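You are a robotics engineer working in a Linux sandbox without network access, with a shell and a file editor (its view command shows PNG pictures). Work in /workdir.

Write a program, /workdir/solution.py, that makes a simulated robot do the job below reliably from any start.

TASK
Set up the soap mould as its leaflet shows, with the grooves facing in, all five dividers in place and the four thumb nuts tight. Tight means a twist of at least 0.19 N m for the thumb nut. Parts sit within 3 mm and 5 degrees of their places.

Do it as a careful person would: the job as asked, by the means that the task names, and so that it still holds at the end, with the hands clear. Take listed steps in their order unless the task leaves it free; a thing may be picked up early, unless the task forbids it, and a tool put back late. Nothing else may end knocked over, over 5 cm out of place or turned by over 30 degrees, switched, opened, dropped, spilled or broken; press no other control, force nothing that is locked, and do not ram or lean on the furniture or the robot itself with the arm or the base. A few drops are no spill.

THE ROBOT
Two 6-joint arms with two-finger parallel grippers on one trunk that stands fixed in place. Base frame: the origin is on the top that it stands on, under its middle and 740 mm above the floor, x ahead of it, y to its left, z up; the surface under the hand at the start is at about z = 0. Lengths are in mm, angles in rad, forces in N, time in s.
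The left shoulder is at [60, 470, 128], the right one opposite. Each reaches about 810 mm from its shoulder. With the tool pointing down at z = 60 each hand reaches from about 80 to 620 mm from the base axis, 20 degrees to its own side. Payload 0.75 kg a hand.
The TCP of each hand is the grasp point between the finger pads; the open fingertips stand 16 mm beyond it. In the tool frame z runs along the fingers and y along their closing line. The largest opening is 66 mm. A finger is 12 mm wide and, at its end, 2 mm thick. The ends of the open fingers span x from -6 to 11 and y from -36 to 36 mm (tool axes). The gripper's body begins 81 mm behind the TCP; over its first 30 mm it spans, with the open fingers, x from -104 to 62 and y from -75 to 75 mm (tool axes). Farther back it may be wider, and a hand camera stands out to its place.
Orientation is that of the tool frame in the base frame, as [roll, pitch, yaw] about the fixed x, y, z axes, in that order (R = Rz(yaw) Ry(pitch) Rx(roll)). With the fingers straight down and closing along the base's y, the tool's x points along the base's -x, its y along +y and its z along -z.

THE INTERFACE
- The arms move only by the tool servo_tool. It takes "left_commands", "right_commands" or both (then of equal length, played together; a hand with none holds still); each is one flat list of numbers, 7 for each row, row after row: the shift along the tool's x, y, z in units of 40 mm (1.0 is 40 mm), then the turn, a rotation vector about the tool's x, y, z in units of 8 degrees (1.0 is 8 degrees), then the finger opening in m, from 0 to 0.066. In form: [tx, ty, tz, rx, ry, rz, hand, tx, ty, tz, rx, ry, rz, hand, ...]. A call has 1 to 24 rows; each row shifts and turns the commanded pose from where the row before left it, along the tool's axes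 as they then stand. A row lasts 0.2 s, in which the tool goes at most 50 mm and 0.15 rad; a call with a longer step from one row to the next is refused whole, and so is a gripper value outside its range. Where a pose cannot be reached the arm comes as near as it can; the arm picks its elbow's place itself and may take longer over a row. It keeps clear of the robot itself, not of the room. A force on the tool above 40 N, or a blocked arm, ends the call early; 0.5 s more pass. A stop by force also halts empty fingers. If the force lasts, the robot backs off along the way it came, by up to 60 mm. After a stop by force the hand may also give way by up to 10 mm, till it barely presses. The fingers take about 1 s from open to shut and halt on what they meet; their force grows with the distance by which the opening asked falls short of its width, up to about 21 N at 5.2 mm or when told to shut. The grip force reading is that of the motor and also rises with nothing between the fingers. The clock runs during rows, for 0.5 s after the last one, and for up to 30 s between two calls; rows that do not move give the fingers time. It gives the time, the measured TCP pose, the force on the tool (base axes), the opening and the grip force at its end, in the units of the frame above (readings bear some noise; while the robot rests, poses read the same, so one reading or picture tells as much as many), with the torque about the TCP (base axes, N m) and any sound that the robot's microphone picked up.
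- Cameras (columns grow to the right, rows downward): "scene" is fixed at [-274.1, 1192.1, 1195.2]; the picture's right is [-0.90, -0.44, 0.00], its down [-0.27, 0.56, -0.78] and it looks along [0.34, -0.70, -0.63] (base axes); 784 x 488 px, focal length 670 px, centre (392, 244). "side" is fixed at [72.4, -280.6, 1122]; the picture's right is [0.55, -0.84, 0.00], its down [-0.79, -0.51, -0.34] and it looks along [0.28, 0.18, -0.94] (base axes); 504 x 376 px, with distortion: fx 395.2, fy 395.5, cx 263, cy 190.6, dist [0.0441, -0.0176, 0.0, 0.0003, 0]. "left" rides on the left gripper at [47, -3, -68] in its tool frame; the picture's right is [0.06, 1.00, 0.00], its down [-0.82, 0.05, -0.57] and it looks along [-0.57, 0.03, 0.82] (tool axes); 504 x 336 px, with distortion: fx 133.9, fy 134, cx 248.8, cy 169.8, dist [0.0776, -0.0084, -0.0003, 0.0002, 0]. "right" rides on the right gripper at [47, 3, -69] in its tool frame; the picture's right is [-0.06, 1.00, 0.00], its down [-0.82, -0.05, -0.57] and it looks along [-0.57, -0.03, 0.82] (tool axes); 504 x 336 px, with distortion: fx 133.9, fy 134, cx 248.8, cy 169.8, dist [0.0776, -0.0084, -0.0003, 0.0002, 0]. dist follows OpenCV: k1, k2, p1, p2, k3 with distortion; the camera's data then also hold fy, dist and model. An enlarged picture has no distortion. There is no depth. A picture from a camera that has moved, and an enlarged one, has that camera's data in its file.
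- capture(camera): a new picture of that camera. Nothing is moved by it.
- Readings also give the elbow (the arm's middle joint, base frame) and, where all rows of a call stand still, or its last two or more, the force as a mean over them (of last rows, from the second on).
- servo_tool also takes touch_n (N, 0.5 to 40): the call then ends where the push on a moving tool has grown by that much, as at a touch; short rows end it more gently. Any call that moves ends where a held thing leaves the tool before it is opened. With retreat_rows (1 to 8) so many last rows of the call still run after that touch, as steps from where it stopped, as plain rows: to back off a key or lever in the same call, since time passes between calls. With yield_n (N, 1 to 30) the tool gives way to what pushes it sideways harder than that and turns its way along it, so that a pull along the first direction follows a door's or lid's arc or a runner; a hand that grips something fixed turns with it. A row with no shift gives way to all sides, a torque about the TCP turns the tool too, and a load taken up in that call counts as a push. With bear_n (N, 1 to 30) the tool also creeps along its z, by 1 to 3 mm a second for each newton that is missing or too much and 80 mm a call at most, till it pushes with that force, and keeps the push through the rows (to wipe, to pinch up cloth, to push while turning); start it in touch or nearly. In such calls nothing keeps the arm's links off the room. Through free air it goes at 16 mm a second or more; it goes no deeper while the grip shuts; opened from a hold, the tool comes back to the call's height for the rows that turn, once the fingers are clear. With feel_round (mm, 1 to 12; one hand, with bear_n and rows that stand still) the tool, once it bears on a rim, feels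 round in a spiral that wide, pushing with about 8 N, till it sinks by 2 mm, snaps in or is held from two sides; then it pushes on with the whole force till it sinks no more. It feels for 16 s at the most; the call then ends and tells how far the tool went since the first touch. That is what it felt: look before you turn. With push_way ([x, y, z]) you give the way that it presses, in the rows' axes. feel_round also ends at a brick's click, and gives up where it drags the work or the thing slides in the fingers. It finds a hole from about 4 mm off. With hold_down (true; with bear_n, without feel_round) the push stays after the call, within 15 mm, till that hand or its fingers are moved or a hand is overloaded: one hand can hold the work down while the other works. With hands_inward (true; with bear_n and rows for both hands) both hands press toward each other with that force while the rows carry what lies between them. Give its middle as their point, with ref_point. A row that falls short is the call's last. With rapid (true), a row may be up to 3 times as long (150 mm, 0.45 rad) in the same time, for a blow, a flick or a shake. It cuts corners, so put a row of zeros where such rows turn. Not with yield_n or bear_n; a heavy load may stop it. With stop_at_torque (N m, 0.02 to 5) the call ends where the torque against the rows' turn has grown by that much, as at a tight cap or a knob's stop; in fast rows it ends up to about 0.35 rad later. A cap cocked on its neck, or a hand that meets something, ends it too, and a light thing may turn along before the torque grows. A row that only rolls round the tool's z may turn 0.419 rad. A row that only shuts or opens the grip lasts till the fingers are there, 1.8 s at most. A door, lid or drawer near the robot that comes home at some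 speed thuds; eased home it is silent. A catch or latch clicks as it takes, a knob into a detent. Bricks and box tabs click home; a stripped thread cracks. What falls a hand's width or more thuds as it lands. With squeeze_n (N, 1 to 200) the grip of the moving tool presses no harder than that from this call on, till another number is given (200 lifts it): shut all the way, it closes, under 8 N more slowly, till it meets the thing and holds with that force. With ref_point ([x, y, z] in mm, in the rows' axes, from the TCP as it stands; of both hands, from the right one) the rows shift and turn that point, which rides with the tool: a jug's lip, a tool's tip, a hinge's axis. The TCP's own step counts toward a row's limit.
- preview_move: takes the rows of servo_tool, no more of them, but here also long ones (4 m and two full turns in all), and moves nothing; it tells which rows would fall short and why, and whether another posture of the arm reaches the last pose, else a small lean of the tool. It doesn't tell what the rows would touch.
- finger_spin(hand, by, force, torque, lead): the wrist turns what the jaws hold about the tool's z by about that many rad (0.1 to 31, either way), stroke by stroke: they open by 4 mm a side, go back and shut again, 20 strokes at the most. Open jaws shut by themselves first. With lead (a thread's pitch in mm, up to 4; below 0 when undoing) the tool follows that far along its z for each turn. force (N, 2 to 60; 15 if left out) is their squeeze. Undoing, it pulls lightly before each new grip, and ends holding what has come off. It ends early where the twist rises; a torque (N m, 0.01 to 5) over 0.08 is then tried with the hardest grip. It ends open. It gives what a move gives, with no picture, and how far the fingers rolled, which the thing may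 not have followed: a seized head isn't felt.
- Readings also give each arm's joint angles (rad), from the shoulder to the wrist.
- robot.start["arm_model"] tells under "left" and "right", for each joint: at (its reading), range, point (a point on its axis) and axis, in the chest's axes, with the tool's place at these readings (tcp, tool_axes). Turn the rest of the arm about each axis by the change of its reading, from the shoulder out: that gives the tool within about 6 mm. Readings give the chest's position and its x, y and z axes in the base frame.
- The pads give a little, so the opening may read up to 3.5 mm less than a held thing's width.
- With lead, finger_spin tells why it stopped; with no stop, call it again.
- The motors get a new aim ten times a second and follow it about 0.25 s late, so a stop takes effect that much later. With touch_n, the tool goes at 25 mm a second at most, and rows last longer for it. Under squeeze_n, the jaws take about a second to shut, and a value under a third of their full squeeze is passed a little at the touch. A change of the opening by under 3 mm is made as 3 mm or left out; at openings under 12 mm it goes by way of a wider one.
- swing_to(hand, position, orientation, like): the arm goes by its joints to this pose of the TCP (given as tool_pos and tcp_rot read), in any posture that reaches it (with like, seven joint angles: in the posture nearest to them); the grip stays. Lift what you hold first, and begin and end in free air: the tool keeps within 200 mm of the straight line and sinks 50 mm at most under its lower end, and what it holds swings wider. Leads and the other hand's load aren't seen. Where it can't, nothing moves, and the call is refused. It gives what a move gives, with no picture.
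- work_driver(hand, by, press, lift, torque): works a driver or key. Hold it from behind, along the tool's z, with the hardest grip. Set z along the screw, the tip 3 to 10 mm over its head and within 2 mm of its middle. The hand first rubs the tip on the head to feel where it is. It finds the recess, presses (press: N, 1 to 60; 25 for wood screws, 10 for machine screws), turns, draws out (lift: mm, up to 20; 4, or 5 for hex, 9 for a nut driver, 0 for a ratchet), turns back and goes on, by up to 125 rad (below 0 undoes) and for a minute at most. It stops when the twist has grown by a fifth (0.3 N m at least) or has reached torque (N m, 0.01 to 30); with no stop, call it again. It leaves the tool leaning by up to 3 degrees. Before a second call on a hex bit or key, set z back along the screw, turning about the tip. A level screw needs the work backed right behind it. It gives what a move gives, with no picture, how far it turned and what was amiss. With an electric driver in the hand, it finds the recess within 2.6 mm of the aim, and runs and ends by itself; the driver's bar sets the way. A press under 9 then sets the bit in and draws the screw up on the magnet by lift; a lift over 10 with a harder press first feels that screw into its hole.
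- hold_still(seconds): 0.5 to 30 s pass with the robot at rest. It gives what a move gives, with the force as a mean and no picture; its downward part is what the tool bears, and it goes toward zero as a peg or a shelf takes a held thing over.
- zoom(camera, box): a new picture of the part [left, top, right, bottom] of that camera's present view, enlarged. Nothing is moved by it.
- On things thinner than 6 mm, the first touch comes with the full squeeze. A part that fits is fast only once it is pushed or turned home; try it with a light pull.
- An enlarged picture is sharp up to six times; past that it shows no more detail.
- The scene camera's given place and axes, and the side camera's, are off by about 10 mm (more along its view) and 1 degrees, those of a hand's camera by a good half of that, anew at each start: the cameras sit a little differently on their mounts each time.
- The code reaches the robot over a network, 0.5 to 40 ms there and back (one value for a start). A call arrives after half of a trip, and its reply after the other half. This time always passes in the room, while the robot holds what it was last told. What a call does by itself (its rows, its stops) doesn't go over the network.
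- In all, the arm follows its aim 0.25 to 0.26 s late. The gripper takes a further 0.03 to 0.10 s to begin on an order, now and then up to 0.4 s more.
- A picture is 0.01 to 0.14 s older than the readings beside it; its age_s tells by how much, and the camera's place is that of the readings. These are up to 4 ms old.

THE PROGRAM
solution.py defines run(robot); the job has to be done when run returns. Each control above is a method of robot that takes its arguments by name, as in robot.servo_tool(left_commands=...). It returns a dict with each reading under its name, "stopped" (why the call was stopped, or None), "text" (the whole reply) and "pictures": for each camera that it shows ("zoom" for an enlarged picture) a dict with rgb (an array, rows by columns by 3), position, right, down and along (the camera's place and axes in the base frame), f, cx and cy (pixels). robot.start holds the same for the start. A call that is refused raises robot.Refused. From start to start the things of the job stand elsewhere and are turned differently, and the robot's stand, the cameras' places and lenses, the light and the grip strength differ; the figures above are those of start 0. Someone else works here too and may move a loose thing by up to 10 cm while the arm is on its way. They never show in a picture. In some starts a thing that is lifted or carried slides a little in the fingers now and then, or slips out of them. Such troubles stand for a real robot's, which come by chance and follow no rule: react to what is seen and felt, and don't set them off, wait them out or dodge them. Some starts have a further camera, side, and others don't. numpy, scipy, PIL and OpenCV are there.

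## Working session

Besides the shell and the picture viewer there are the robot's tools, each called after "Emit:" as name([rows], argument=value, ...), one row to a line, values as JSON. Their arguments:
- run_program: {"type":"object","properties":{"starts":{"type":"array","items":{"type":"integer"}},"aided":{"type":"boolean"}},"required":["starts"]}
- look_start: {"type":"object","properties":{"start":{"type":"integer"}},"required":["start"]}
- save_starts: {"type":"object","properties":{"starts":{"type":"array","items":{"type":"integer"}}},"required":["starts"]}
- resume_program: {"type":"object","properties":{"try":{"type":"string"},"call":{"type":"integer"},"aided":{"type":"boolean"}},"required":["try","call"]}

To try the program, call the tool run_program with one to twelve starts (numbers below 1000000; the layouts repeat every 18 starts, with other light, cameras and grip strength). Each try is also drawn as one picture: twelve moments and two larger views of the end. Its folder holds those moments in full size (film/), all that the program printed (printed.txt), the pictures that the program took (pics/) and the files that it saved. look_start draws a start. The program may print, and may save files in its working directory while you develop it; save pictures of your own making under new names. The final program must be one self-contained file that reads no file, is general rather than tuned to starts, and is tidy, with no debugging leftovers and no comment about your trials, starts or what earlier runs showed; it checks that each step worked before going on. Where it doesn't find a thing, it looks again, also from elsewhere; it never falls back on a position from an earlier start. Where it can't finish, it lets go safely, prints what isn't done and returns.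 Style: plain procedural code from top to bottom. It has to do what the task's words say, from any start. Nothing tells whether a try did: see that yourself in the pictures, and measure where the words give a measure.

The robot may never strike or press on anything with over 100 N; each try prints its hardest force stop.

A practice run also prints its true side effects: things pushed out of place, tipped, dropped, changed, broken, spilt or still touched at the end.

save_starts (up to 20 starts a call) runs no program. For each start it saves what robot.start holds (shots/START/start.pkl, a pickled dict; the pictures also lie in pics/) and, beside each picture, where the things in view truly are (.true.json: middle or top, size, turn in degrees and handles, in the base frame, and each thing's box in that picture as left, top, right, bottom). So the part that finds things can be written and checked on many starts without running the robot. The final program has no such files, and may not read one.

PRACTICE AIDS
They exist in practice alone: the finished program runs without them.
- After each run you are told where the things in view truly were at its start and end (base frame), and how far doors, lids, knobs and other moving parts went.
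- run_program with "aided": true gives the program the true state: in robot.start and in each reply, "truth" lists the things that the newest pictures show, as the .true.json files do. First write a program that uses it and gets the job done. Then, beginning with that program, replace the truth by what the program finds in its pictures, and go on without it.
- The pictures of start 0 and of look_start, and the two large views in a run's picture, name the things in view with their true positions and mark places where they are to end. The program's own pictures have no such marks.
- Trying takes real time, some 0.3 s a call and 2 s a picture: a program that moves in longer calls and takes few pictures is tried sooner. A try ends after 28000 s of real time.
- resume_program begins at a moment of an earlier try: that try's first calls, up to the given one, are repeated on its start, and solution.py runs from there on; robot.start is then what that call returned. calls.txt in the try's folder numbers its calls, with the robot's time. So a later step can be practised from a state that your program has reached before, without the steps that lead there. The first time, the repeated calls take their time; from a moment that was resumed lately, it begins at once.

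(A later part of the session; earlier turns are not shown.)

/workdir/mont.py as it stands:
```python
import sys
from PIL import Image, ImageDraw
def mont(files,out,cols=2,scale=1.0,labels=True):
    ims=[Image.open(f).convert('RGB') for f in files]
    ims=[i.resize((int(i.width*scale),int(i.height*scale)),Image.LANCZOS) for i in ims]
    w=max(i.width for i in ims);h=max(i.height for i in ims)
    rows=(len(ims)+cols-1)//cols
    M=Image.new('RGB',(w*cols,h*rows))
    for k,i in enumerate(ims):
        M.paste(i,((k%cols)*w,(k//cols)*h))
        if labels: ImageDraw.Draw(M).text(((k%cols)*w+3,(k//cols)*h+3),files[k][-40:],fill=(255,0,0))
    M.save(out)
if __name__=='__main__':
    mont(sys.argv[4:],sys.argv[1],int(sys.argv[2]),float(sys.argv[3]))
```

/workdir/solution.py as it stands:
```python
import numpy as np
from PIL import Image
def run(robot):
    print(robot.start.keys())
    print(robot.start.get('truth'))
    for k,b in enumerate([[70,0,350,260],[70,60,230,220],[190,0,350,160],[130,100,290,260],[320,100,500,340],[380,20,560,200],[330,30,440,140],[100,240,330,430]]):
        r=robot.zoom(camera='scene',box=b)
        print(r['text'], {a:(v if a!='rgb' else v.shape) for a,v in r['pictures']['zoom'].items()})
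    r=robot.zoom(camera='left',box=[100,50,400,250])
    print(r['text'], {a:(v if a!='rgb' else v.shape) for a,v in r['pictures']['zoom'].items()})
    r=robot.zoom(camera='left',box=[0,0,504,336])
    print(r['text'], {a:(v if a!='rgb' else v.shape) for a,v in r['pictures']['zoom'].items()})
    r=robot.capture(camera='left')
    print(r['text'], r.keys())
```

Emit:
run_program(starts=[1], aided=true)

```text
start 1: the program ran to its end; ended at 1 s after 11 calls; force stops 0; side effects: none; picture: runs/002_start1/film.png
truly, at the start (base frame, mm): long mould wall middle [460.0, -5.0, 30.0], turned -90.0 degrees; short mould wall middle [303.0, -183.0, 35.0], turned -180.0 degrees; long divider middle [460.0, -305.0, 26.0], turned -90.0 degrees; clamp bar middle [425.0, 290.0, 16.0], turned -90.0 degrees; long mould wall middle [518.0, -5.0, 30.0], turned 90.0 degrees; short mould wall middle [303.0, -233.0, 35.0], turned 0.0 degrees; long divider middle [518.0, -305.0, 26.0], turned -90.0 degrees; clamp bar middle [475.0, 290.0, 16.0], turned -90.0 degrees; short divider middle [310.0, -295.0, 26.0], turned 0.0 degrees; short divider middle [310.0, -347.0, 26.0], turned 0.0 degrees; short divider middle [310.0, -399.0, 26.0], turned 0.0 degrees; mould lid middle [218.0, 261.0, 32.0], turned 81.0 degrees; thumb nut middle [379.0, 396.0, 18.0], turned -141.0 degrees; thumb nut middle [575.0, 368.0, 11.0], turned -16.0 degrees; thumb nut middle [520.0, 323.0, 18.0], turned 71.0 degrees; thumb nut middle [518.0, 188.0, 18.0], turned -109.0 degrees
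truly, at the end (base frame, mm): long mould wall middle [460.0, -5.0, 30.0], turned -90.0 degrees; short mould wall middle [303.0, -183.0, 35.0], turned -180.0 degrees; long divider middle [460.0, -305.0, 26.0], turned -90.0 degrees; clamp bar middle [425.0, 290.0, 16.0], turned -90.0 degrees; long mould wall middle [518.0, -5.0, 30.0], turned 90.0 degrees; short mould wall middle [303.0, -233.0, 35.0], turned 0.0 degrees; long divider middle [518.0, -305.0, 26.0], turned -90.0 degrees; clamp bar middle [475.0, 290.0, 16.0], turned -90.0 degrees; short divider middle [310.0, -295.0, 26.0], turned 0.0 degrees; short divider middle [310.0, -347.0, 26.0], turned 0.0 degrees; short divider middle [310.0, -399.0, 26.0], turned 0.0 degrees; mould lid middle [218.0, 261.0, 32.0], turned 81.0 degrees; thumb nut middle [379.0, 396.0, 18.0], turned -141.0 degrees; thumb nut middle [575.0, 368.0, 11.0], turned -16.0 degrees; thumb nut middle [520.0, 323.0, 18.0], turned 71.0 degrees; thumb nut middle [518.0, 188.0, 18.0], turned -109.0 degrees
1.2, 'age_s': 0.085, 'rgb': (488, 784, 3)}
3.05 times; it has an f, cx and cy of its own {'position': array([ 20.4, 447.8, 930.7]), 'right': array([-0.834 , -0.5517,  0.    ]), 'down': array([-0.4735,  0.7157, -0.5134]), 'along': array([ 0.2833, -0.4282, -0.8581]), 'f': 1872.7, 'cx': 764.1, 'cy': 744.2, 'age_s': 0.068, 'rgb': (488, 784, 3)}
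3.05 times; it has an f, cx and cy of its own {'position': array([ 20.4, 447.8, 930.7]), 'right': array([-0.834 , -0.5517,  0.    ]), 'down': array([-0.4735,  0.7157, -0.5134]), 'along': array([ 0.2833, -0.4282, -0.8581]), 'f': 1872.7, 'cx': 947.1, 'cy': 439.2, 'age_s': 0.085, 'rgb': (488, 784, 3)}
2.03 times; it has an f, cx and cy of its own {'position': array([ 20.4, 447.8, 930.7]), 'right': array([-0.834 , -0.5517,  0.    ]), 'down': array([-0.4735,  0.7157, -0.5134]), 'along': array([ 0.2833, -0.4282, -0.8581]), 'f': 1248.5, 'cx': 355.4, 'cy': 292.8, 'age_s': 0.069, 'rgb': (488, 784, 3)}
2.71 times; it has an f, cx and cy of its own {'position': array([ 20.4, 447.8, 930.7]), 'right': array([-0.834 , -0.5517,  0.    ]), 'down': array([-0.4735,  0.7157, -0.5134]), 'along': array([ 0.2833, -0.4282, -0.8581]), 'f': 1664.6, 'cx': 180.5, 'cy': 607.3, 'age_s': 0.095, 'rgb': (488, 784, 3)}
4.44 times; it has an f, cx and cy of its own {'position': array([ 20.4, 447.8, 930.7]), 'right': array([-0.834 , -0.5517,  0.    ]), 'down': array([-0.4735,  0.7157, -0.5134]), 'along': array([ 0.2833, -0.4282, -0.8581]), 'f': 2723.9, 'cx': 423.1, 'cy': 949.4, 'age_s': 0.079, 'rgb': (488, 784, 3)}
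2.57 times; it has an f, cx and cy of its own {'position': array([ 20.4, 447.8, 930.7]), 'right': array([-0.834 , -0.5517,  0.    ]), 'down': array([-0.4735,  0.7157, -0.5134]), 'along': array([ 0.2833, -0.4282, -0.8581]), 'f': 1577.0, 'cx': 846.6, 'cy': 10.3, 'age_s': 0.096, 'rgb': (488, 784, 3)}
1.73 times; it has an f, cx and cy of its own {'position': array([253.7, 185.3, 327.8]), 'right': array([-0.0547,  0.9983,  0.0187]), 'down': array([0.8246, 0.0346, 0.5647]), 'along': array([ 0.5631,  0.0464, -0.825 ]), 'f': 231.4, 'cx': 250.3, 'cy': 196.6, 'age_s': 0.087, 'rgb': (332, 504, 3)}
1.07 times; it has an f, cx and cy of its own {'position': array([253.7, 185.3, 327.8]), 'right': array([-0.0547,  0.9983,  0.0187]), 'down': array([0.8246, 0.0346, 0.5647]), 'along': array([ 0.5631,  0.0464, -0.8251]), 'f': 143.9, 'cx': 249.5, 'cy': 167.2, 'age_s': 0.07, 'rgb': (332, 504, 3)}
taken dict_keys(['stopped', 'text', 'taken', 'truth', 'pictures'])
```

```bash
cd /workdir; ls -R runs/002_start1 | head -60; head -c 2500 runs/002_start1/printed.txt; cat runs/002_start1/calls.txt; python3 mont.py v/a.png 2 1 $(ls runs/002_start1/pics/*zoom*.png | head -8)
```

```text
runs/002_start1:
calls.txt
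film
film.png
pics
printed.txt
solution.py

runs/002_start1/film:
00_0s.png
01_0s.png
02_0s.png
03_0s.png
04_0s.png
05_0s.png
06_1s.png
07_1s.png
08_1s.png
09_1s.png
10_1s.png
11_1s.png

runs/002_start1/pics:
000_left.json
000_left.png
000_right.json
000_right.png
000_scene.json
000_scene.png
000_side.json
000_side.png
001_zoom.json
001_zoom.png
002_zoom.json
002_zoom.png
003_zoom.json
003_zoom.png
004_zoom.json
004_zoom.png
005_zoom.json
005_zoom.png
006_zoom.json
006_zoom.png
007_zoom.json
007_zoom.png
008_zoom.json
008_zoom.png
009_zoom.json
009_zoom.png
010_zoom.json
010_zoom.png
011_left.json
011_left.png
dict_keys(['stopped', 'text', 'clock', 'left_tool_pos', 'left_tcp_rot', 'left_wrist_force', 'left_moment', 'left_width', 'left_finger_force', 'left_joint angles', 'left_elbow', 'right_tool_pos', 'right_tcp_rot', 'right_wrist_force', 'right_moment', 'right_width', 'right_finger_force', 'right_joint angles', 'right_elbow', 'chest position', 'chest axes', 'truth', 'pictures', 'arm_model'])
[{'name': 'long mould wall', 'centre': [460.0, -5.0, 30.0], 'size': [244.0, 16.0, 40.0], 'yaw': -90.0, 'tilt': 0, 'foot_top_z': [10.0, 50.0]}, {'name': 'short mould wall', 'centre': [303.0, -183.0, 35.0], 'size': [166.0, 16.0, 50.0], 'yaw': -180.0, 'tilt': 0, 'foot_top_z': [10.0, 60.0]}, {'name': 'long divider', 'centre': [460.0, -305.0, 26.0], 'size': [222.0, 4.0, 32.0], 'yaw': -90.0, 'tilt': 0, 'foot_top_z': [10.0, 42.0]}, {'name': 'clamp bar', 'centre': [425.0, 290.0, 16.0], 'size': [244.0, 16.0, 12.0], 'yaw': -90.0, 'tilt': 0, 'foot_top_z': [10.0, 22.0]}, {'name': 'long mould wall', 'centre': [518.0, -5.0, 30.0], 'size': [244.0, 16.0, 40.0], 'yaw': 90.0, 'tilt': 0, 'foot_top_z': [10.0, 50.0]}, {'name': 'short mould wall', 'centre': [303.0, -233.0, 35.0], 'size': [166.0, 16.0, 50.0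], 'yaw': 0.0, 'tilt': 0, 'foot_top_z': [10.0, 60.0]}, {'name': 'long divider', 'centre': [518.0, -305.0, 26.0], 'size': [222.0, 4.0, 32.0], 'yaw': -90.0, 'tilt': 0, 'foot_top_z': [10.0, 42.0]}, {'name': 'clamp bar', 'centre': [475.0, 290.0, 16.0], 'size': [244.0, 16.0, 12.0], 'yaw': -90.0, 'tilt': 0, 'foot_top_z': [10.0, 22.0]}, {'name': 'short divider', 'centre': [310.0, -295.0, 26.0], 'size': [144.0, 4.0, 32.0], 'yaw': 0.0, 'tilt': 0, 'foot_top_z': [10.0, 42.0]}, {'name': 'short divider', 'centre': [310.0, -347.0, 26.0], 'size': [144.0, 4.0, 32.0], 'yaw': 0.0, 'tilt': 0, 'foot_top_z': [10.0, 42.0]}, {'name': 'short divider', 'centre': [310.0, -399.0, 26.0], 'size': [144.0, 4.0, 32.0], 'yaw': 0.0, 'tilt': 0, 'foot_top_z': [10.0, 42.0]}, {'name': 'mould lid', 'centre': [218.0, 261.0, 32.0], 'size': [210.0, 166.0, 43.0], 'yaw': 81.0, 'tilt': 0, 'foot_top_z': [10.0, 53.0]}, {'name': 'thumb nut', 'centre': [379.0, 396.0, 18.0], 'size': [26.0, 26.0, 16.0], 'yaw': -141.0, 'tilt': 0, 'foot_top_z': [10.0, 26.0]}, {'name': 'thumb nut', 'centre': [575.0, 368.0, 11.0], 'size': [26.0, 26.0, 16.0], 'yaw': -16.0, 'tilt': 46, 'foot_top_z': [-6.0, 28.0]}, {'name': 'thumb nut', 'centre': [520.0, 323.0, 18.0], 'size': [26.0, 26.0, 16.0], 'yaw': 71.0, 'tilt': 0, 'foot_top_z': [10.0, 26.0]}, {'name': 'thumb nut'1 0.1 s zoom
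2 0.1 s zoom
3 0.2 s zoom
4 0.2 s zoom
5 0.3 s zoom
6 0.3 s zoom
7 0.4 s zoom
8 0.4 s zoom
9 0.5 s zoom
10 0.5 s zoom
11 0.6 s capture
```

View /workdir/v/a.png

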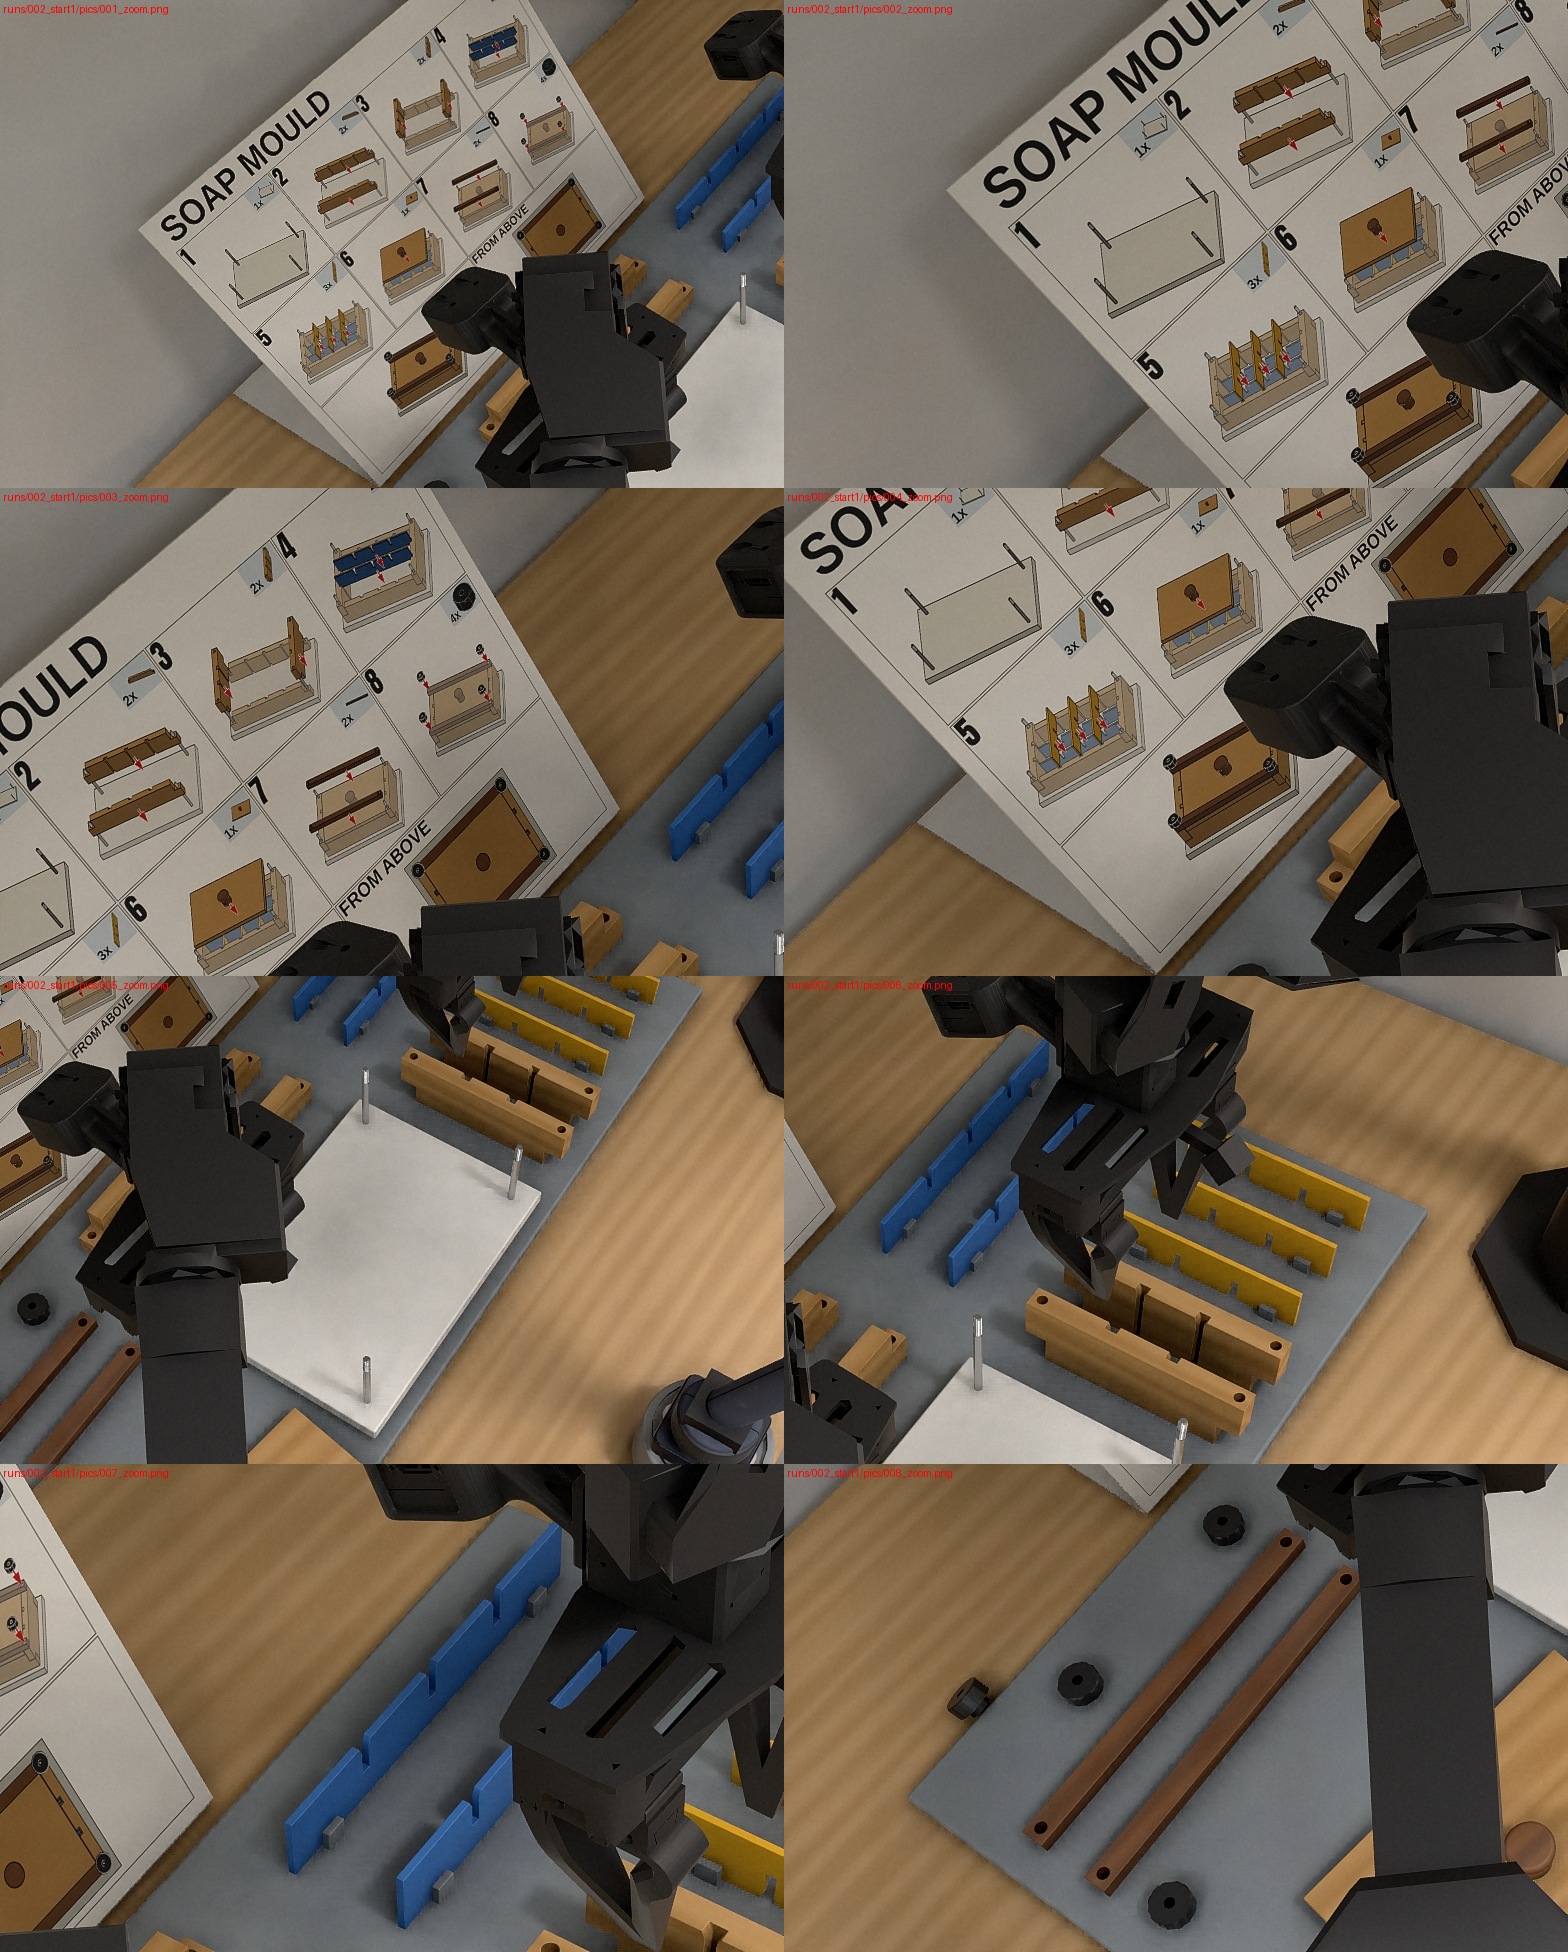

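View /workdir/runs/002_start1/film.png

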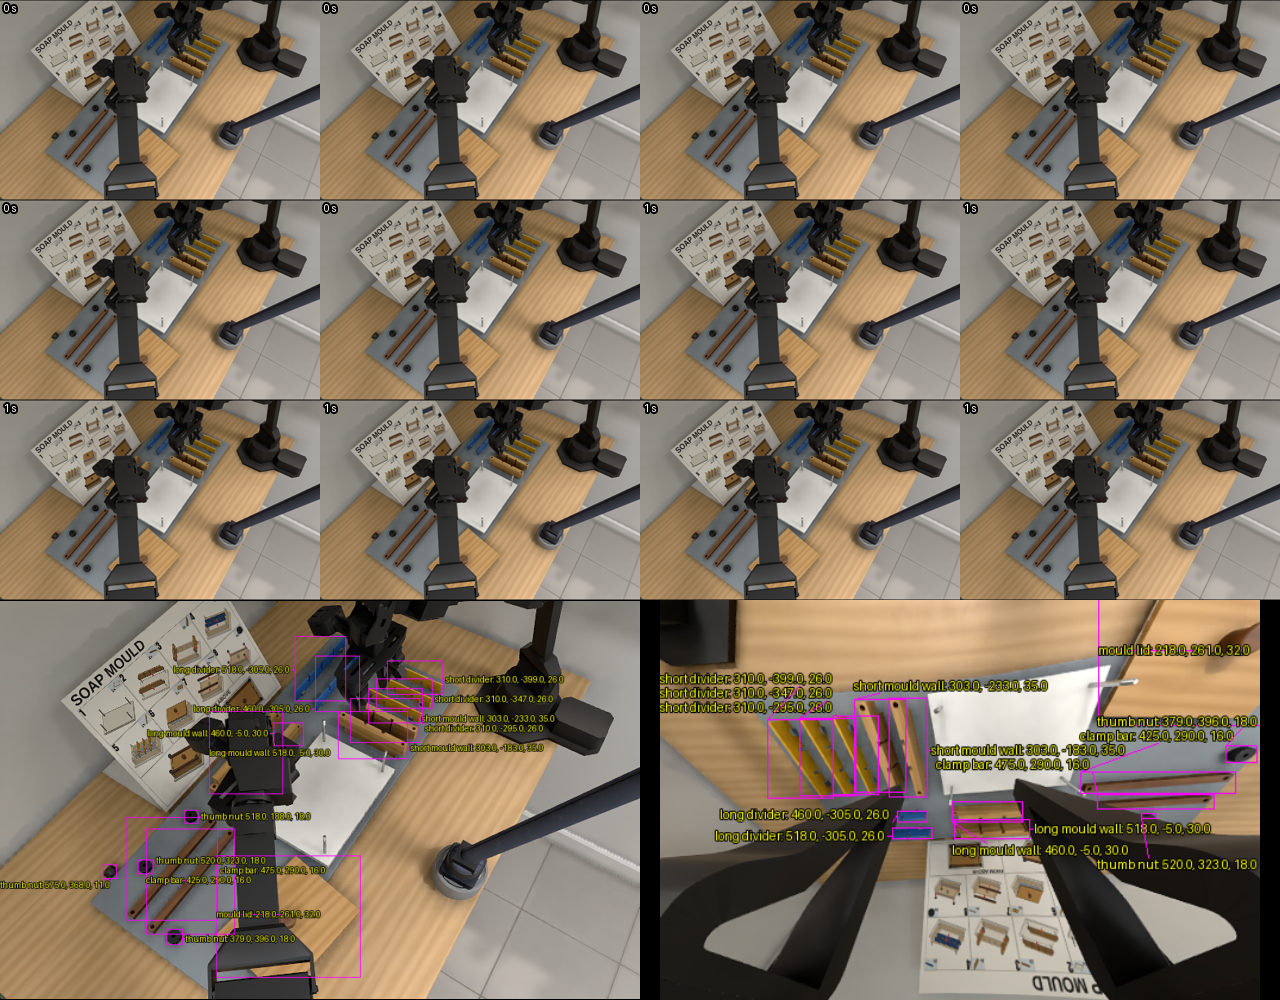

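```bash
cd /workdir; cat > explib.py <<'E'
import numpy as np, pickle
from scipy.spatial.transform import Rotation as Rot
np.set_printoptions(precision=2,suppress=True,linewidth=160)
LOG=[]
def pose(r,h):
    T=np.eye(4);T[:3,:3]=Rot.from_euler('xyz',r[h+'_tcp_rot']).as_matrix();T[:3,3]=r[h+'_tool_pos'];return T
def down(x,y,z,yaw=0,pitch=0,roll=0):
    T=np.eye(4);T[:3,:3]=Rot.from_euler('z',yaw,degrees=True).as_matrix()@np.diag([-1.,1,-1])@Rot.from_euler('yx',[pitch,roll],degrees=True).as_matrix();T[:3,3]=[x,y,z];return T
class S: pass
def init(robot):
    S.robot=robot;S.r=robot.start;S.cmd={h:pose(robot.start,h) for h in('left','right')};S.w={'left':.066,'right':.066}
    log('start',robot.start)
def log(tag,r,**k):
    d={a:b for a,b in r.items() if a not in('text',)}
    d['tag']=tag;d['cmd']={h:S.cmd[h].copy() for h in S.cmd};d.update(k);LOG.append(d)
def save(): pickle.dump(LOG,open('log.pkl','wb'))
def rows_to(A,B,w,step=25,ang=0.12,n=None):
    rv=Rot.from_matrix(A[:3,:3].T@B[:3,:3]).as_rotvec();d=B[:3,3]-A[:3,3]
    n=n or max(1,int(np.ceil(max(np.linalg.norm(d)/step,np.linalg.norm(rv)/ang))))
    R=A[:3,:3];out=[]
    for i in range(n):
        out.append(list(R.T@d/n/40)+list(rv/n/np.radians(8))+[w]);R=R@Rot.from_rotvec(rv/n).as_matrix()
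    return out
def go(h,T,step=25,still=0,tag='go',show=True,**k):
    rows=rows_to(S.cmd[h],T,S.w[h],step)+[[0]*6+[S.w[h]]]*still
    S.cmd[h]=T.copy()
    for i in range(0,len(rows),24):
        r=S.robot.servo_tool(**{h+'_commands':[float(v) for row in rows[i:i+24] for v in row]},**k)
        if r['stopped']: print('STOP',r['stopped']);break
    S.r=r;log(tag,r,hand=h)
    P=pose(r,h)
    if show: print(tag,h,'t',r['clock'],'cmd',T[:3,3],'err',P[:3,3]-T[:3,3],np.degrees(Rot.from_matrix(P[:3,:3]@T[:3,:3].T).as_rotvec()),'F',r[h+'_wrist_force'],'w',r[h+'_width'])
    return r
def cap(c,tag='cap'):
    r=S.robot.capture(camera=c);log(tag,r,cam=c,state={a:b for a,b in S.r.items() if a not in('pictures','text')});return r
def zoom(c,box,tag='zoom'):
    r=S.robot.zoom(camera=c,box=box);log(tag,r,cam=c,box=box,state={a:b for a,b in S.r.items() if a not in('pictures','text')});return r
E
cat > e1.py <<'E'
import time
def run(robot):
    init(robot)
    t=time.time()
    r=go('left',down(250,330,260));print(r['text'],r.keys(),time.time()-t)
    r=go('right',down(340,0,170));print(r['text'],time.time()-t)
    r=go('right',down(340,0,170))
    r=go('right',down(340,0,170))
    cap('right');print(time.time()-t)
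    for ax in range(3):
        T=down(340,0,170)
        for d in [1]*6+[-1]*10+[1]*4:
            T=T.copy();T[ax,3]+=d;go('right',T,tag='ax%d'%ax)
    print(time.time()-t)
    go('right',down(320,0,110));cap('right')
    go('right',down(470,0,110));cap('right')
    zoom('right',[126,20,378,188])
    go('right',down(340,-200,110));cap('right')
    zoom('right',[126,20,378,188])
    print(time.time()-t)
    save()
E
cat explib.py e1.py > solution.py
```

```text
(no output)
```

Emit:
run_program(starts=[1])

```text
start 1: the program ran to its end; ended at 56 s after 73 calls; force stops 0; side effects: none; picture: runs/003_start1/film.png
truly, at the start (base frame, mm): long mould wall middle [460.0, -5.0, 30.0], turned -90.0 degrees; short mould wall middle [303.0, -183.0, 35.0], turned -180.0 degrees; long divider middle [460.0, -305.0, 26.0], turned -90.0 degrees; clamp bar middle [425.0, 290.0, 16.0], turned -90.0 degrees; long mould wall middle [518.0, -5.0, 30.0], turned 90.0 degrees; short mould wall middle [303.0, -233.0, 35.0], turned 0.0 degrees; long divider middle [518.0, -305.0, 26.0], turned -90.0 degrees; clamp bar middle [475.0, 290.0, 16.0], turned -90.0 degrees; short divider middle [310.0, -295.0, 26.0], turned 0.0 degrees; short divider middle [310.0, -347.0, 26.0], turned 0.0 degrees; short divider middle [310.0, -399.0, 26.0], turned 0.0 degrees; mould lid middle [218.0, 261.0, 32.0], turned 81.0 degrees; thumb nut middle [379.0, 396.0, 18.0], turned -141.0 degrees; thumb nut middle [575.0, 368.0, 11.0], turned -16.0 degrees; thumb nut middle [520.0, 323.0, 18.0], turned 71.0 degrees; thumb nut middle [518.0, 188.0, 18.0], turned -109.0 degrees
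truly, at the end (base frame, mm): long mould wall middle [460.0, -5.0, 30.0], turned -90.0 degrees; short mould wall middle [303.0, -183.0, 35.0], turned -180.0 degrees; long divider middle [460.0, -305.0, 26.0], turned -90.0 degrees; clamp bar middle [425.0, 290.0, 16.0], turned -90.0 degrees; long mould wall middle [518.0, -5.0, 30.0], turned 90.0 degrees; short mould wall middle [303.0, -233.0, 35.0], turned 0.0 degrees; long divider middle [518.0, -305.0, 26.0], turned -90.0 degrees; clamp bar middle [475.0, 290.0, 16.0], turned -90.0 degrees; short divider middle [310.0, -295.0, 26.0], turned 0.0 degrees; short divider middle [310.0, -347.0, 26.0], turned 0.0 degrees; short divider middle [310.0, -399.0, 26.0], turned 0.0 degrees; mould lid middle [218.0, 261.0, 32.0], turned 81.0 degrees; thumb nut middle [379.0, 396.0, 18.0], turned -141.0 degrees; thumb nut middle [575.0, 368.0, 11.0], turned -16.0 degrees; thumb nut middle [520.0, 323.0, 18.0], turned 71.0 degrees; thumb nut middle [518.0, 188.0, 18.0], turned -109.0 degrees
 -6.0] w 66.0
ax2 right t 36.3 cmd [340.   0. 171.] err [-0.6  0.3  0.4] [-0.09  0.   -0.03] F [-2.2, -2.2, -0.4] w 66.0
ax2 right t 37.1 cmd [340.   0. 172.] err [-0.9 -0.2 -0.5] [-0.21  0.11 -0.03] F [-9.6, -15.1, -6.6] w 66.0
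ax2 right t 37.8 cmd [340.   0. 173.] err [-0.6  0.1  1.3] [-0.09  0.   -0.03] F [-9.8, -17.1, -6.2] w 66.0
ax2 right t 38.6 cmd [340.   0. 174.] err [-0.9 -0.4  1.5] [-0.09  0.   -0.03] F [-10.1, -16.3, -4.9] w 66.0
ax2 right t 39.3 cmd [340.   0. 175.] err [-0.7 -0.2  1.3] [-0.09  0.   -0.03] F [-10.6, -15.9, -5.7] w 66.0
ax2 right t 40.2 cmd [340.   0. 176.] err [-0.5 -0.   0.8] [-0.09  0.   -0.03] F [-3.4, -5.0, -2.0] w 66.0
ax2 right t 40.9 cmd [340.   0. 175.] err [-0.3  0.3  1.4] [-0.09  0.   -0.03] F [-10.2, -16.1, -5.4] w 66.0
ax2 right t 41.7 cmd [340.   0. 174.] err [ 0.1  1.2 -1.2] [-0.09  0.   -0.03] F [5.4, 8.8, 5.0] w 66.0
ax2 right t 42.4 cmd [340.   0. 173.] err [ 0.3  1.4 -1.7] [-0.21  0.   -0.03] F [6.1, 10.1, 4.4] w 66.0
ax2 right t 43.2 cmd [340.   0. 172.] err [ 0.4  1.5 -0.8] [-0.21  0.   -0.03] F [4.7, 8.6, 3.1] w 66.0
ax2 right t 43.9 cmd [340.   0. 171.] err [ 0.5  1.8 -2.5] [-0.21  0.11 -0.03] F [5.8, 11.1, 4.4] w 66.0
ax2 right t 44.7 cmd [340.   0. 170.] err [ 0.9  2.  -3.5] [-0.32  0.11  0.03] F [6.7, 12.1, 4.8] w 66.0
ax2 right t 45.4 cmd [340.   0. 169.] err [ 0.5  1.9 -7.3] [-0.66  0.29  0.02] F [10.1, 16.5, 4.6] w 66.0
ax2 right t 46.2 cmd [340.   0. 168.] err [ 0.7  1.9 -9.2] [-0.89  0.4   0.04] F [12.1, 18.8, 6.0] w 66.0
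ax2 right t 46.9 cmd [340.   0. 167.] err [ 0.9  2.1 -9.1] [-0.78  0.4   0.04] F [11.9, 18.8, 4.9] w 66.0
ax2 right t 47.7 cmd [340.   0. 166.] err [ 1.   2.3 -8.1] [-0.72  0.4   0.03] F [10.3, 18.3, 3.8] w 66.0
ax2 right t 48.4 cmd [340.   0. 167.] err [ 1.   2.3 -9. ] [-0.72  0.4   0.03] F [10.1, 17.6, 4.7] w 66.0
ax2 right t 49.2 cmd [340.   0. 168.] err [ 0.3  1.3 -9.8] [-1.01  0.52  0.03] F [-1.7, -2.5, -4.0] w 66.0
ax2 right t 49.9 cmd [340.   0. 169.] err [ 0.3  1.  -8.3] [-0.89  0.52  0.03] F [-3.3, -6.5, -4.4] w 66.0
ax2 right t 50.7 cmd [340.   0. 170.] err [ 0.1  0.8 -7.6] [-0.89  0.52  0.03] F [-3.7, -6.3, -5.6] w 66.0
37.47143340110779
go right t 51.8 cmd [320.   0. 110.] err [ 2.1 -0.4 -8.9] [-1.01  0.51  0.1 ] F [10.4, 17.2, 0.5] w 66.0
go right t 53.2 cmd [470.   0. 110.] err [-75.   -0.6   1.6] [-0.09  0.   -0.32] F [-4.8, -8.0, 0.3] w 66.0
go right t 55.9 cmd [ 340. -200.  110.] err [-73.8   2.1  -2.4] [0.03 0.   0.09] F [4.2, 7.7, 0.8] w 66.0
43.05185413360596
```

```bash
cd /workdir; cut -c1-220 runs/003_start1/printed.txt | head -75; ls -la runs/003_start1 runs/003_start1/pics | head -50
```

```text
go left t 1.8 cmd [250. 330. 260.] err [ 0.8 -3.3  0.1] [-0.21 -0.11  0.21] F [4.2, -4.4, 3.7] w 66.0
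clock: 1.8
left_tool_pos: [250.8, 326.7, 260.1]
left_tcp_rot: [-3.138, 0.002, -3.138]
left_wrist_force: [4.2, -4.4, 3.7]
left_moment: [-0.09, -0.07, 0.12]
left_width: 66.0
left_finger_force: 0.0
left_joint angles: [0.642, -0.394, 0.0, 1.859, 0.002, 1.676, 0.646]
left_elbow: [12.1, 506.1, 428.1]
right_tool_pos: [272.7, -90.8, 274.8]
right_tcp_rot: [-3.119, -0.014, -3.133]
right_wrist_force: [-4.0, -8.2, -5.1]
right_moment: [0.09, -0.09, 0.02]
right_width: 66.0
right_finger_force: 0.1
right_joint angles: [1.059, 0.319, 0.0, 0.979, 0.002, 1.869, 1.049]
right_elbow: [133.9, -337.9, 394.0]
left joints allow a turn about the tool's z of: [3.665, -2.269]
chest position: [0.0, -0.0, 128.1]
chest axes: [[1.0, 0.0, 0.0], [0.0, 1.0, 0.0], [0.0, 0.0, 1.0]] dict_keys(['stopped', 'text', 'clock', 'left_tool_pos', 'left_tcp_rot', 'left_wrist_force', 'left_moment', 'left_width', 'left_finger_force', 'left_joint an
go right t 3.7 cmd [340.   0. 170.] err [-3.3  1.4  0.8] [-0.38  0.29  0.09] F [-10.6, -15.8, -5.6] w 66.0
clock: 3.7
left_tool_pos: [250.2, 327.3, 259.9]
left_tcp_rot: [-3.14, 0.0, -3.138]
left_wrist_force: [4.5, -4.9, 4.9]
left_moment: [-0.12, -0.06, 0.11]
left_width: 66.0
left_finger_force: 0.1
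left_joint angles: [0.642, -0.396, 0.0, 1.861, 0.002, 1.676, 0.646]
left_elbow: [11.0, 506.1, 428.1]
right_tool_pos: [336.7, 1.4, 170.8]
right_tcp_rot: [-3.135, -0.005, -3.14]
right_wrist_force: [-10.6, -15.8, -5.6]
right_moment: [0.1, -0.02, -0.08]
right_width: 66.0
right_finger_force: 0.1
right_joint angles: [1.04, 0.813, 0.0, 0.487, 0.002, 1.848, 1.038]
right_elbow: [190.9, -247.0, 290.9]
right joints allow a turn about the tool's z of: [1.92, -4.014]
chest position: [0.0, -0.0, 128.1]
chest axes: [[1.0, 0.0, 0.0], [0.0, 1.0, 0.0], [0.0, 0.0, 1.0]] 2.5735483169555664
go right t 4.5 cmd [340.   0. 170.] err [-2.9  1.9  0.8] [-0.32  0.23  0.09] F [-9.6, -17.2, -5.7] w 66.0
go right t 5.2 cmd [340.   0. 170.] err [-2.8  1.9  0.8] [-0.32  0.23  0.09] F [-10.4, -15.7, -5.2] w 66.0
4.074268341064453
ax0 right t 6.0 cmd [341.   0. 170.] err [-3.1  1.2  1.7] [-0.32  0.23 -0.03] F [-10.7, -16.0, -6.1] w 66.0
ax0 right t 6.8 cmd [342.   0. 170.] err [-3.1  2.2  0.9] [-0.32  0.23 -0.03] F [-9.6, -15.4, -6.0] w 66.0
ax0 right t 7.7 cmd [343.   0. 170.] err [-2.4  1.1  1.2] [-0.38  0.29  0.03] F [-10.1, -15.4, -4.9] w 66.0
ax0 right t 8.5 cmd [344.   0. 170.] err [-2.2  2.2  1.6] [-0.32  0.17  0.03] F [-10.2, -14.8, -5.2] w 66.0
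ax0 right t 9.2 cmd [345.   0. 170.] err [-2.3  1.6  1.5] [-0.32  0.17 -0.09] F [-7.1, -10.8, -2.5] w 66.0
ax0 right t 10.0 cmd [346.   0. 170.] err [-3.   2.   1.1] [-0.32  0.17  0.03] F [-9.3, -13.4, -3.4] w 66.0
ax0 right t 10.7 cmd [345.   0. 170.] err [-1.9  2.   1.2] [-0.32  0.17  0.03] F [-9.1, -14.2, -4.8] w 66.0
ax0 right t 11.5 cmd [344.   0. 170.] err [-0.5  2.4  1. ] [-0.21  0.11 -0.09] F [4.1, 6.9, 3.5] w 66.0
ax0 right t 12.2 cmd [343.   0. 170.] err [ 0.7  2.3 -9.9] [-1.01  0.52 -0.09] F [11.0, 18.5, 4.7] w 66.0
ax0 right t 13.0 cmd [342.   0. 170.] err [  1.7   1.8 -10.7] [-1.01  0.52 -0.09] F [10.0, 17.4, 2.7] w 66.0
ax0 right t 13.7 cmd [341.   0. 170.] err [  1.9   1.  -10.1] [-0.95  0.52 -0.09] F [11.6, 19.2, 4.2] w 66.0
ax0 right t 14.5 cmd [340.   0. 170.] err [ 2.6  0.6 -9.7] [-1.01  0.52 -0.09] F [12.2, 19.5, 4.9] w 66.0
ax0 right t 15.2 cmd [339.   0. 170.] err [ 3.5  0.5 -9.6] [-1.01  0.52 -0.09] F [11.7, 20.1, 4.1] w 66.0
ax0 right t 16.0 cmd [338.   0. 170.] err [  3.1   0.5 -10.1] [-1.01  0.52  0.04] F [11.6, 19.2, 3.9] w 66.0
ax0 right t 16.7 cmd [337.   0. 170.] err [  3.7  -0.  -10. ] [-1.01  0.52  0.04] F [12.7, 20.0, 5.2] w 66.0
ax0 right t 17.5 cmd [336.   0. 170.] err [ 3.6  0.5 -9.9] [-1.01  0.52  0.04] F [11.9, 18.8, 4.5] w 66.0
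ax0 right t 18.2 cmd [337.   0. 170.] err [ 2.5  0.6 -9.8] [-1.01  0.52  0.04] F [10.6, 17.3, 3.3] w 66.0
ax0 right t 19.0 cmd [338.   0. 170.] err [ 1.3  0.3 -9.7] [-1.01  0.52  0.04] F [0.3, 0.4, -3.1] w 66.0
ax0 right t 19.7 cmd [339.   0. 170.] err [ 0.3  0.4 -6.8] [-0.95  0.4   0.04] F [-4.5, -8.3, -5.1] w 66.0
ax0 right t 20.5 cmd [340.   0. 170.] err [-0.4  0.5 -5. ] [-0.72  0.29 -0.03] F [-5.8, -9.4, -6.2] w 66.0
ax1 right t 21.2 cmd [340.   1. 170.] err [-0.2 -0.1 -1.7] [-0.32  0.11 -0.03] F [-8.5, -13.3, -5.6] w 66.0
ax1 right t 22.0 cmd [340.   2. 170.] err [ 0.1 -0.6  0.9] [-0.09 -0.    0.03] F [-9.9, -16.2, -6.4] w 66.0
ax1 right t 22.7 cmd [340.   3. 170.] err [ 0.6 -0.5  1.6] [-0.09 -0.    0.03] F [-9.6, -16.0, -5.3] w 66.0
ax1 right t 23.5 cmd [340.   4. 170.] err [ 1.2 -0.6  1.3] [-0.09 -0.    0.03] F [-9.5, -16.3, -4.5] w 66.0
ax1 right t 24.2 cmd [340.   5. 170.] err [ 1.6 -0.9  0.7] [-0.09 -0.    0.03] F [-8.5, -15.0, -4.7] w 66.0
ax1 right t 25.0 cmd [340.   6. 170.] err [ 2.  -1.1  1.3] [-0.09 -0.    0.03] F [-7.0, -13.3, -3.8] w 66.0
ax1 right t 25.7 cmd [340.   5. 170.] err [ 2.4  0.7 -1.2] [-0.09 -0.    0.03] F [4.8, 6.8, 3.0] w 66.0
ax1 right t 26.5 cmd [340.   4. 170.] err [  2.2   1.3 -10.7] [-0.89  0.52 -0.03] F [11.9, 18.2, 3.2] w 66.0
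ax1 right t 27.2 cmd [340.   3. 170.] err [ 1.9  2.  -9.9] [-0.89  0.4  -0.03] F [10.5, 19.4, 4.0] w 66.0
ax1 right t 28.0 cmd [340.   2. 170.] err [ 1.4  1.7 -9.9] [-0.89  0.52 -0.03] F [11.7, 18.9, 3.7] w 66.0
runs/003_start1:
total 7268
drwxr-xr-x 4 agent agent    4096 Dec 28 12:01 .
drwxr-xr-x 4 agent agent    4096 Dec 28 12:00 ..
-rw-r--r-- 1 agent agent    1490 Jan  1  1970 calls.txt
drwxr-xr-x 2 agent agent    4096 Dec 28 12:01 film
-rw-r--r-- 1 agent agent 1531362 Jan  1  1970 film.png
-rw-r--r-- 1 agent agent 5873048 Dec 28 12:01 log.pkl
drwxr-xr-x 2 agent agent    4096 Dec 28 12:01 pics
-rw-r--r-- 1 agent agent    9172 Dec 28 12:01 printed.txt
-rw-r--r-- 1 agent agent    2850 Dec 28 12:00 solution.py

runs/003_start1/pics:
total 2592
drwxr-xr-x 2 agent agent   4096 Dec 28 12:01 .
drwxr-xr-x 4 agent agent   4096 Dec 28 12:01 ..
-rw-r--r-- 1 agent agent    273 Jan  1  1970 000_left.json
-rw-r--r-- 1 agent agent 261449 Jan  1  1970 000_left.png
-rw-r--r-- 1 agent agent    276 Jan  1  1970 000_right.json
-rw-r--r-- 1 agent agent 225857 Jan  1  1970 000_right.png
-rw-r--r-- 1 agent agent    194 Jan  1  1970 000_scene.json
-rw-r--r-- 1 agent agent 584391 Jan  1  1970 000_scene.png
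-rw-r--r-- 1 agent agent    269 Jan  1  1970 000_side.json
-rw-r--r-- 1 agent agent 290591 Jan  1  1970 000_side.png
-rw-r--r-- 1 agent agent    273 Jan  1  1970 006_right.json
-rw-r--r-- 1 agent agent 220735 Jan  1  1970 006_right.png
-rw-r--r-- 1 agent agent    270 Jan  1  1970 076_right.json
-rw-r--r-- 1 agent agent 210188 Jan  1  1970 076_right.png
-rw-r--r-- 1 agent agent    273 Jan  1  1970 079_right.json
-rw-r--r-- 1 agent agent 212427 Jan  1  1970 079_right.png
-rw-r--r-- 1 agent agent    194 Jan  1  1970 080_zoom.json
-rw-r--r-- 1 agent agent 175812 Jan  1  1970 080_zoom.png
-rw-r--r-- 1 agent agent    277 Jan  1  1970 082_right.json
-rw-r--r-- 1 agent agent 216169 Jan  1  1970 082_right.png
-rw-r--r-- 1 agent agent    198 Jan  1  1970 083_zoom.json
-rw-r--r-- 1 agent agent 194910 Jan  1  1970 083_zoom.png
```

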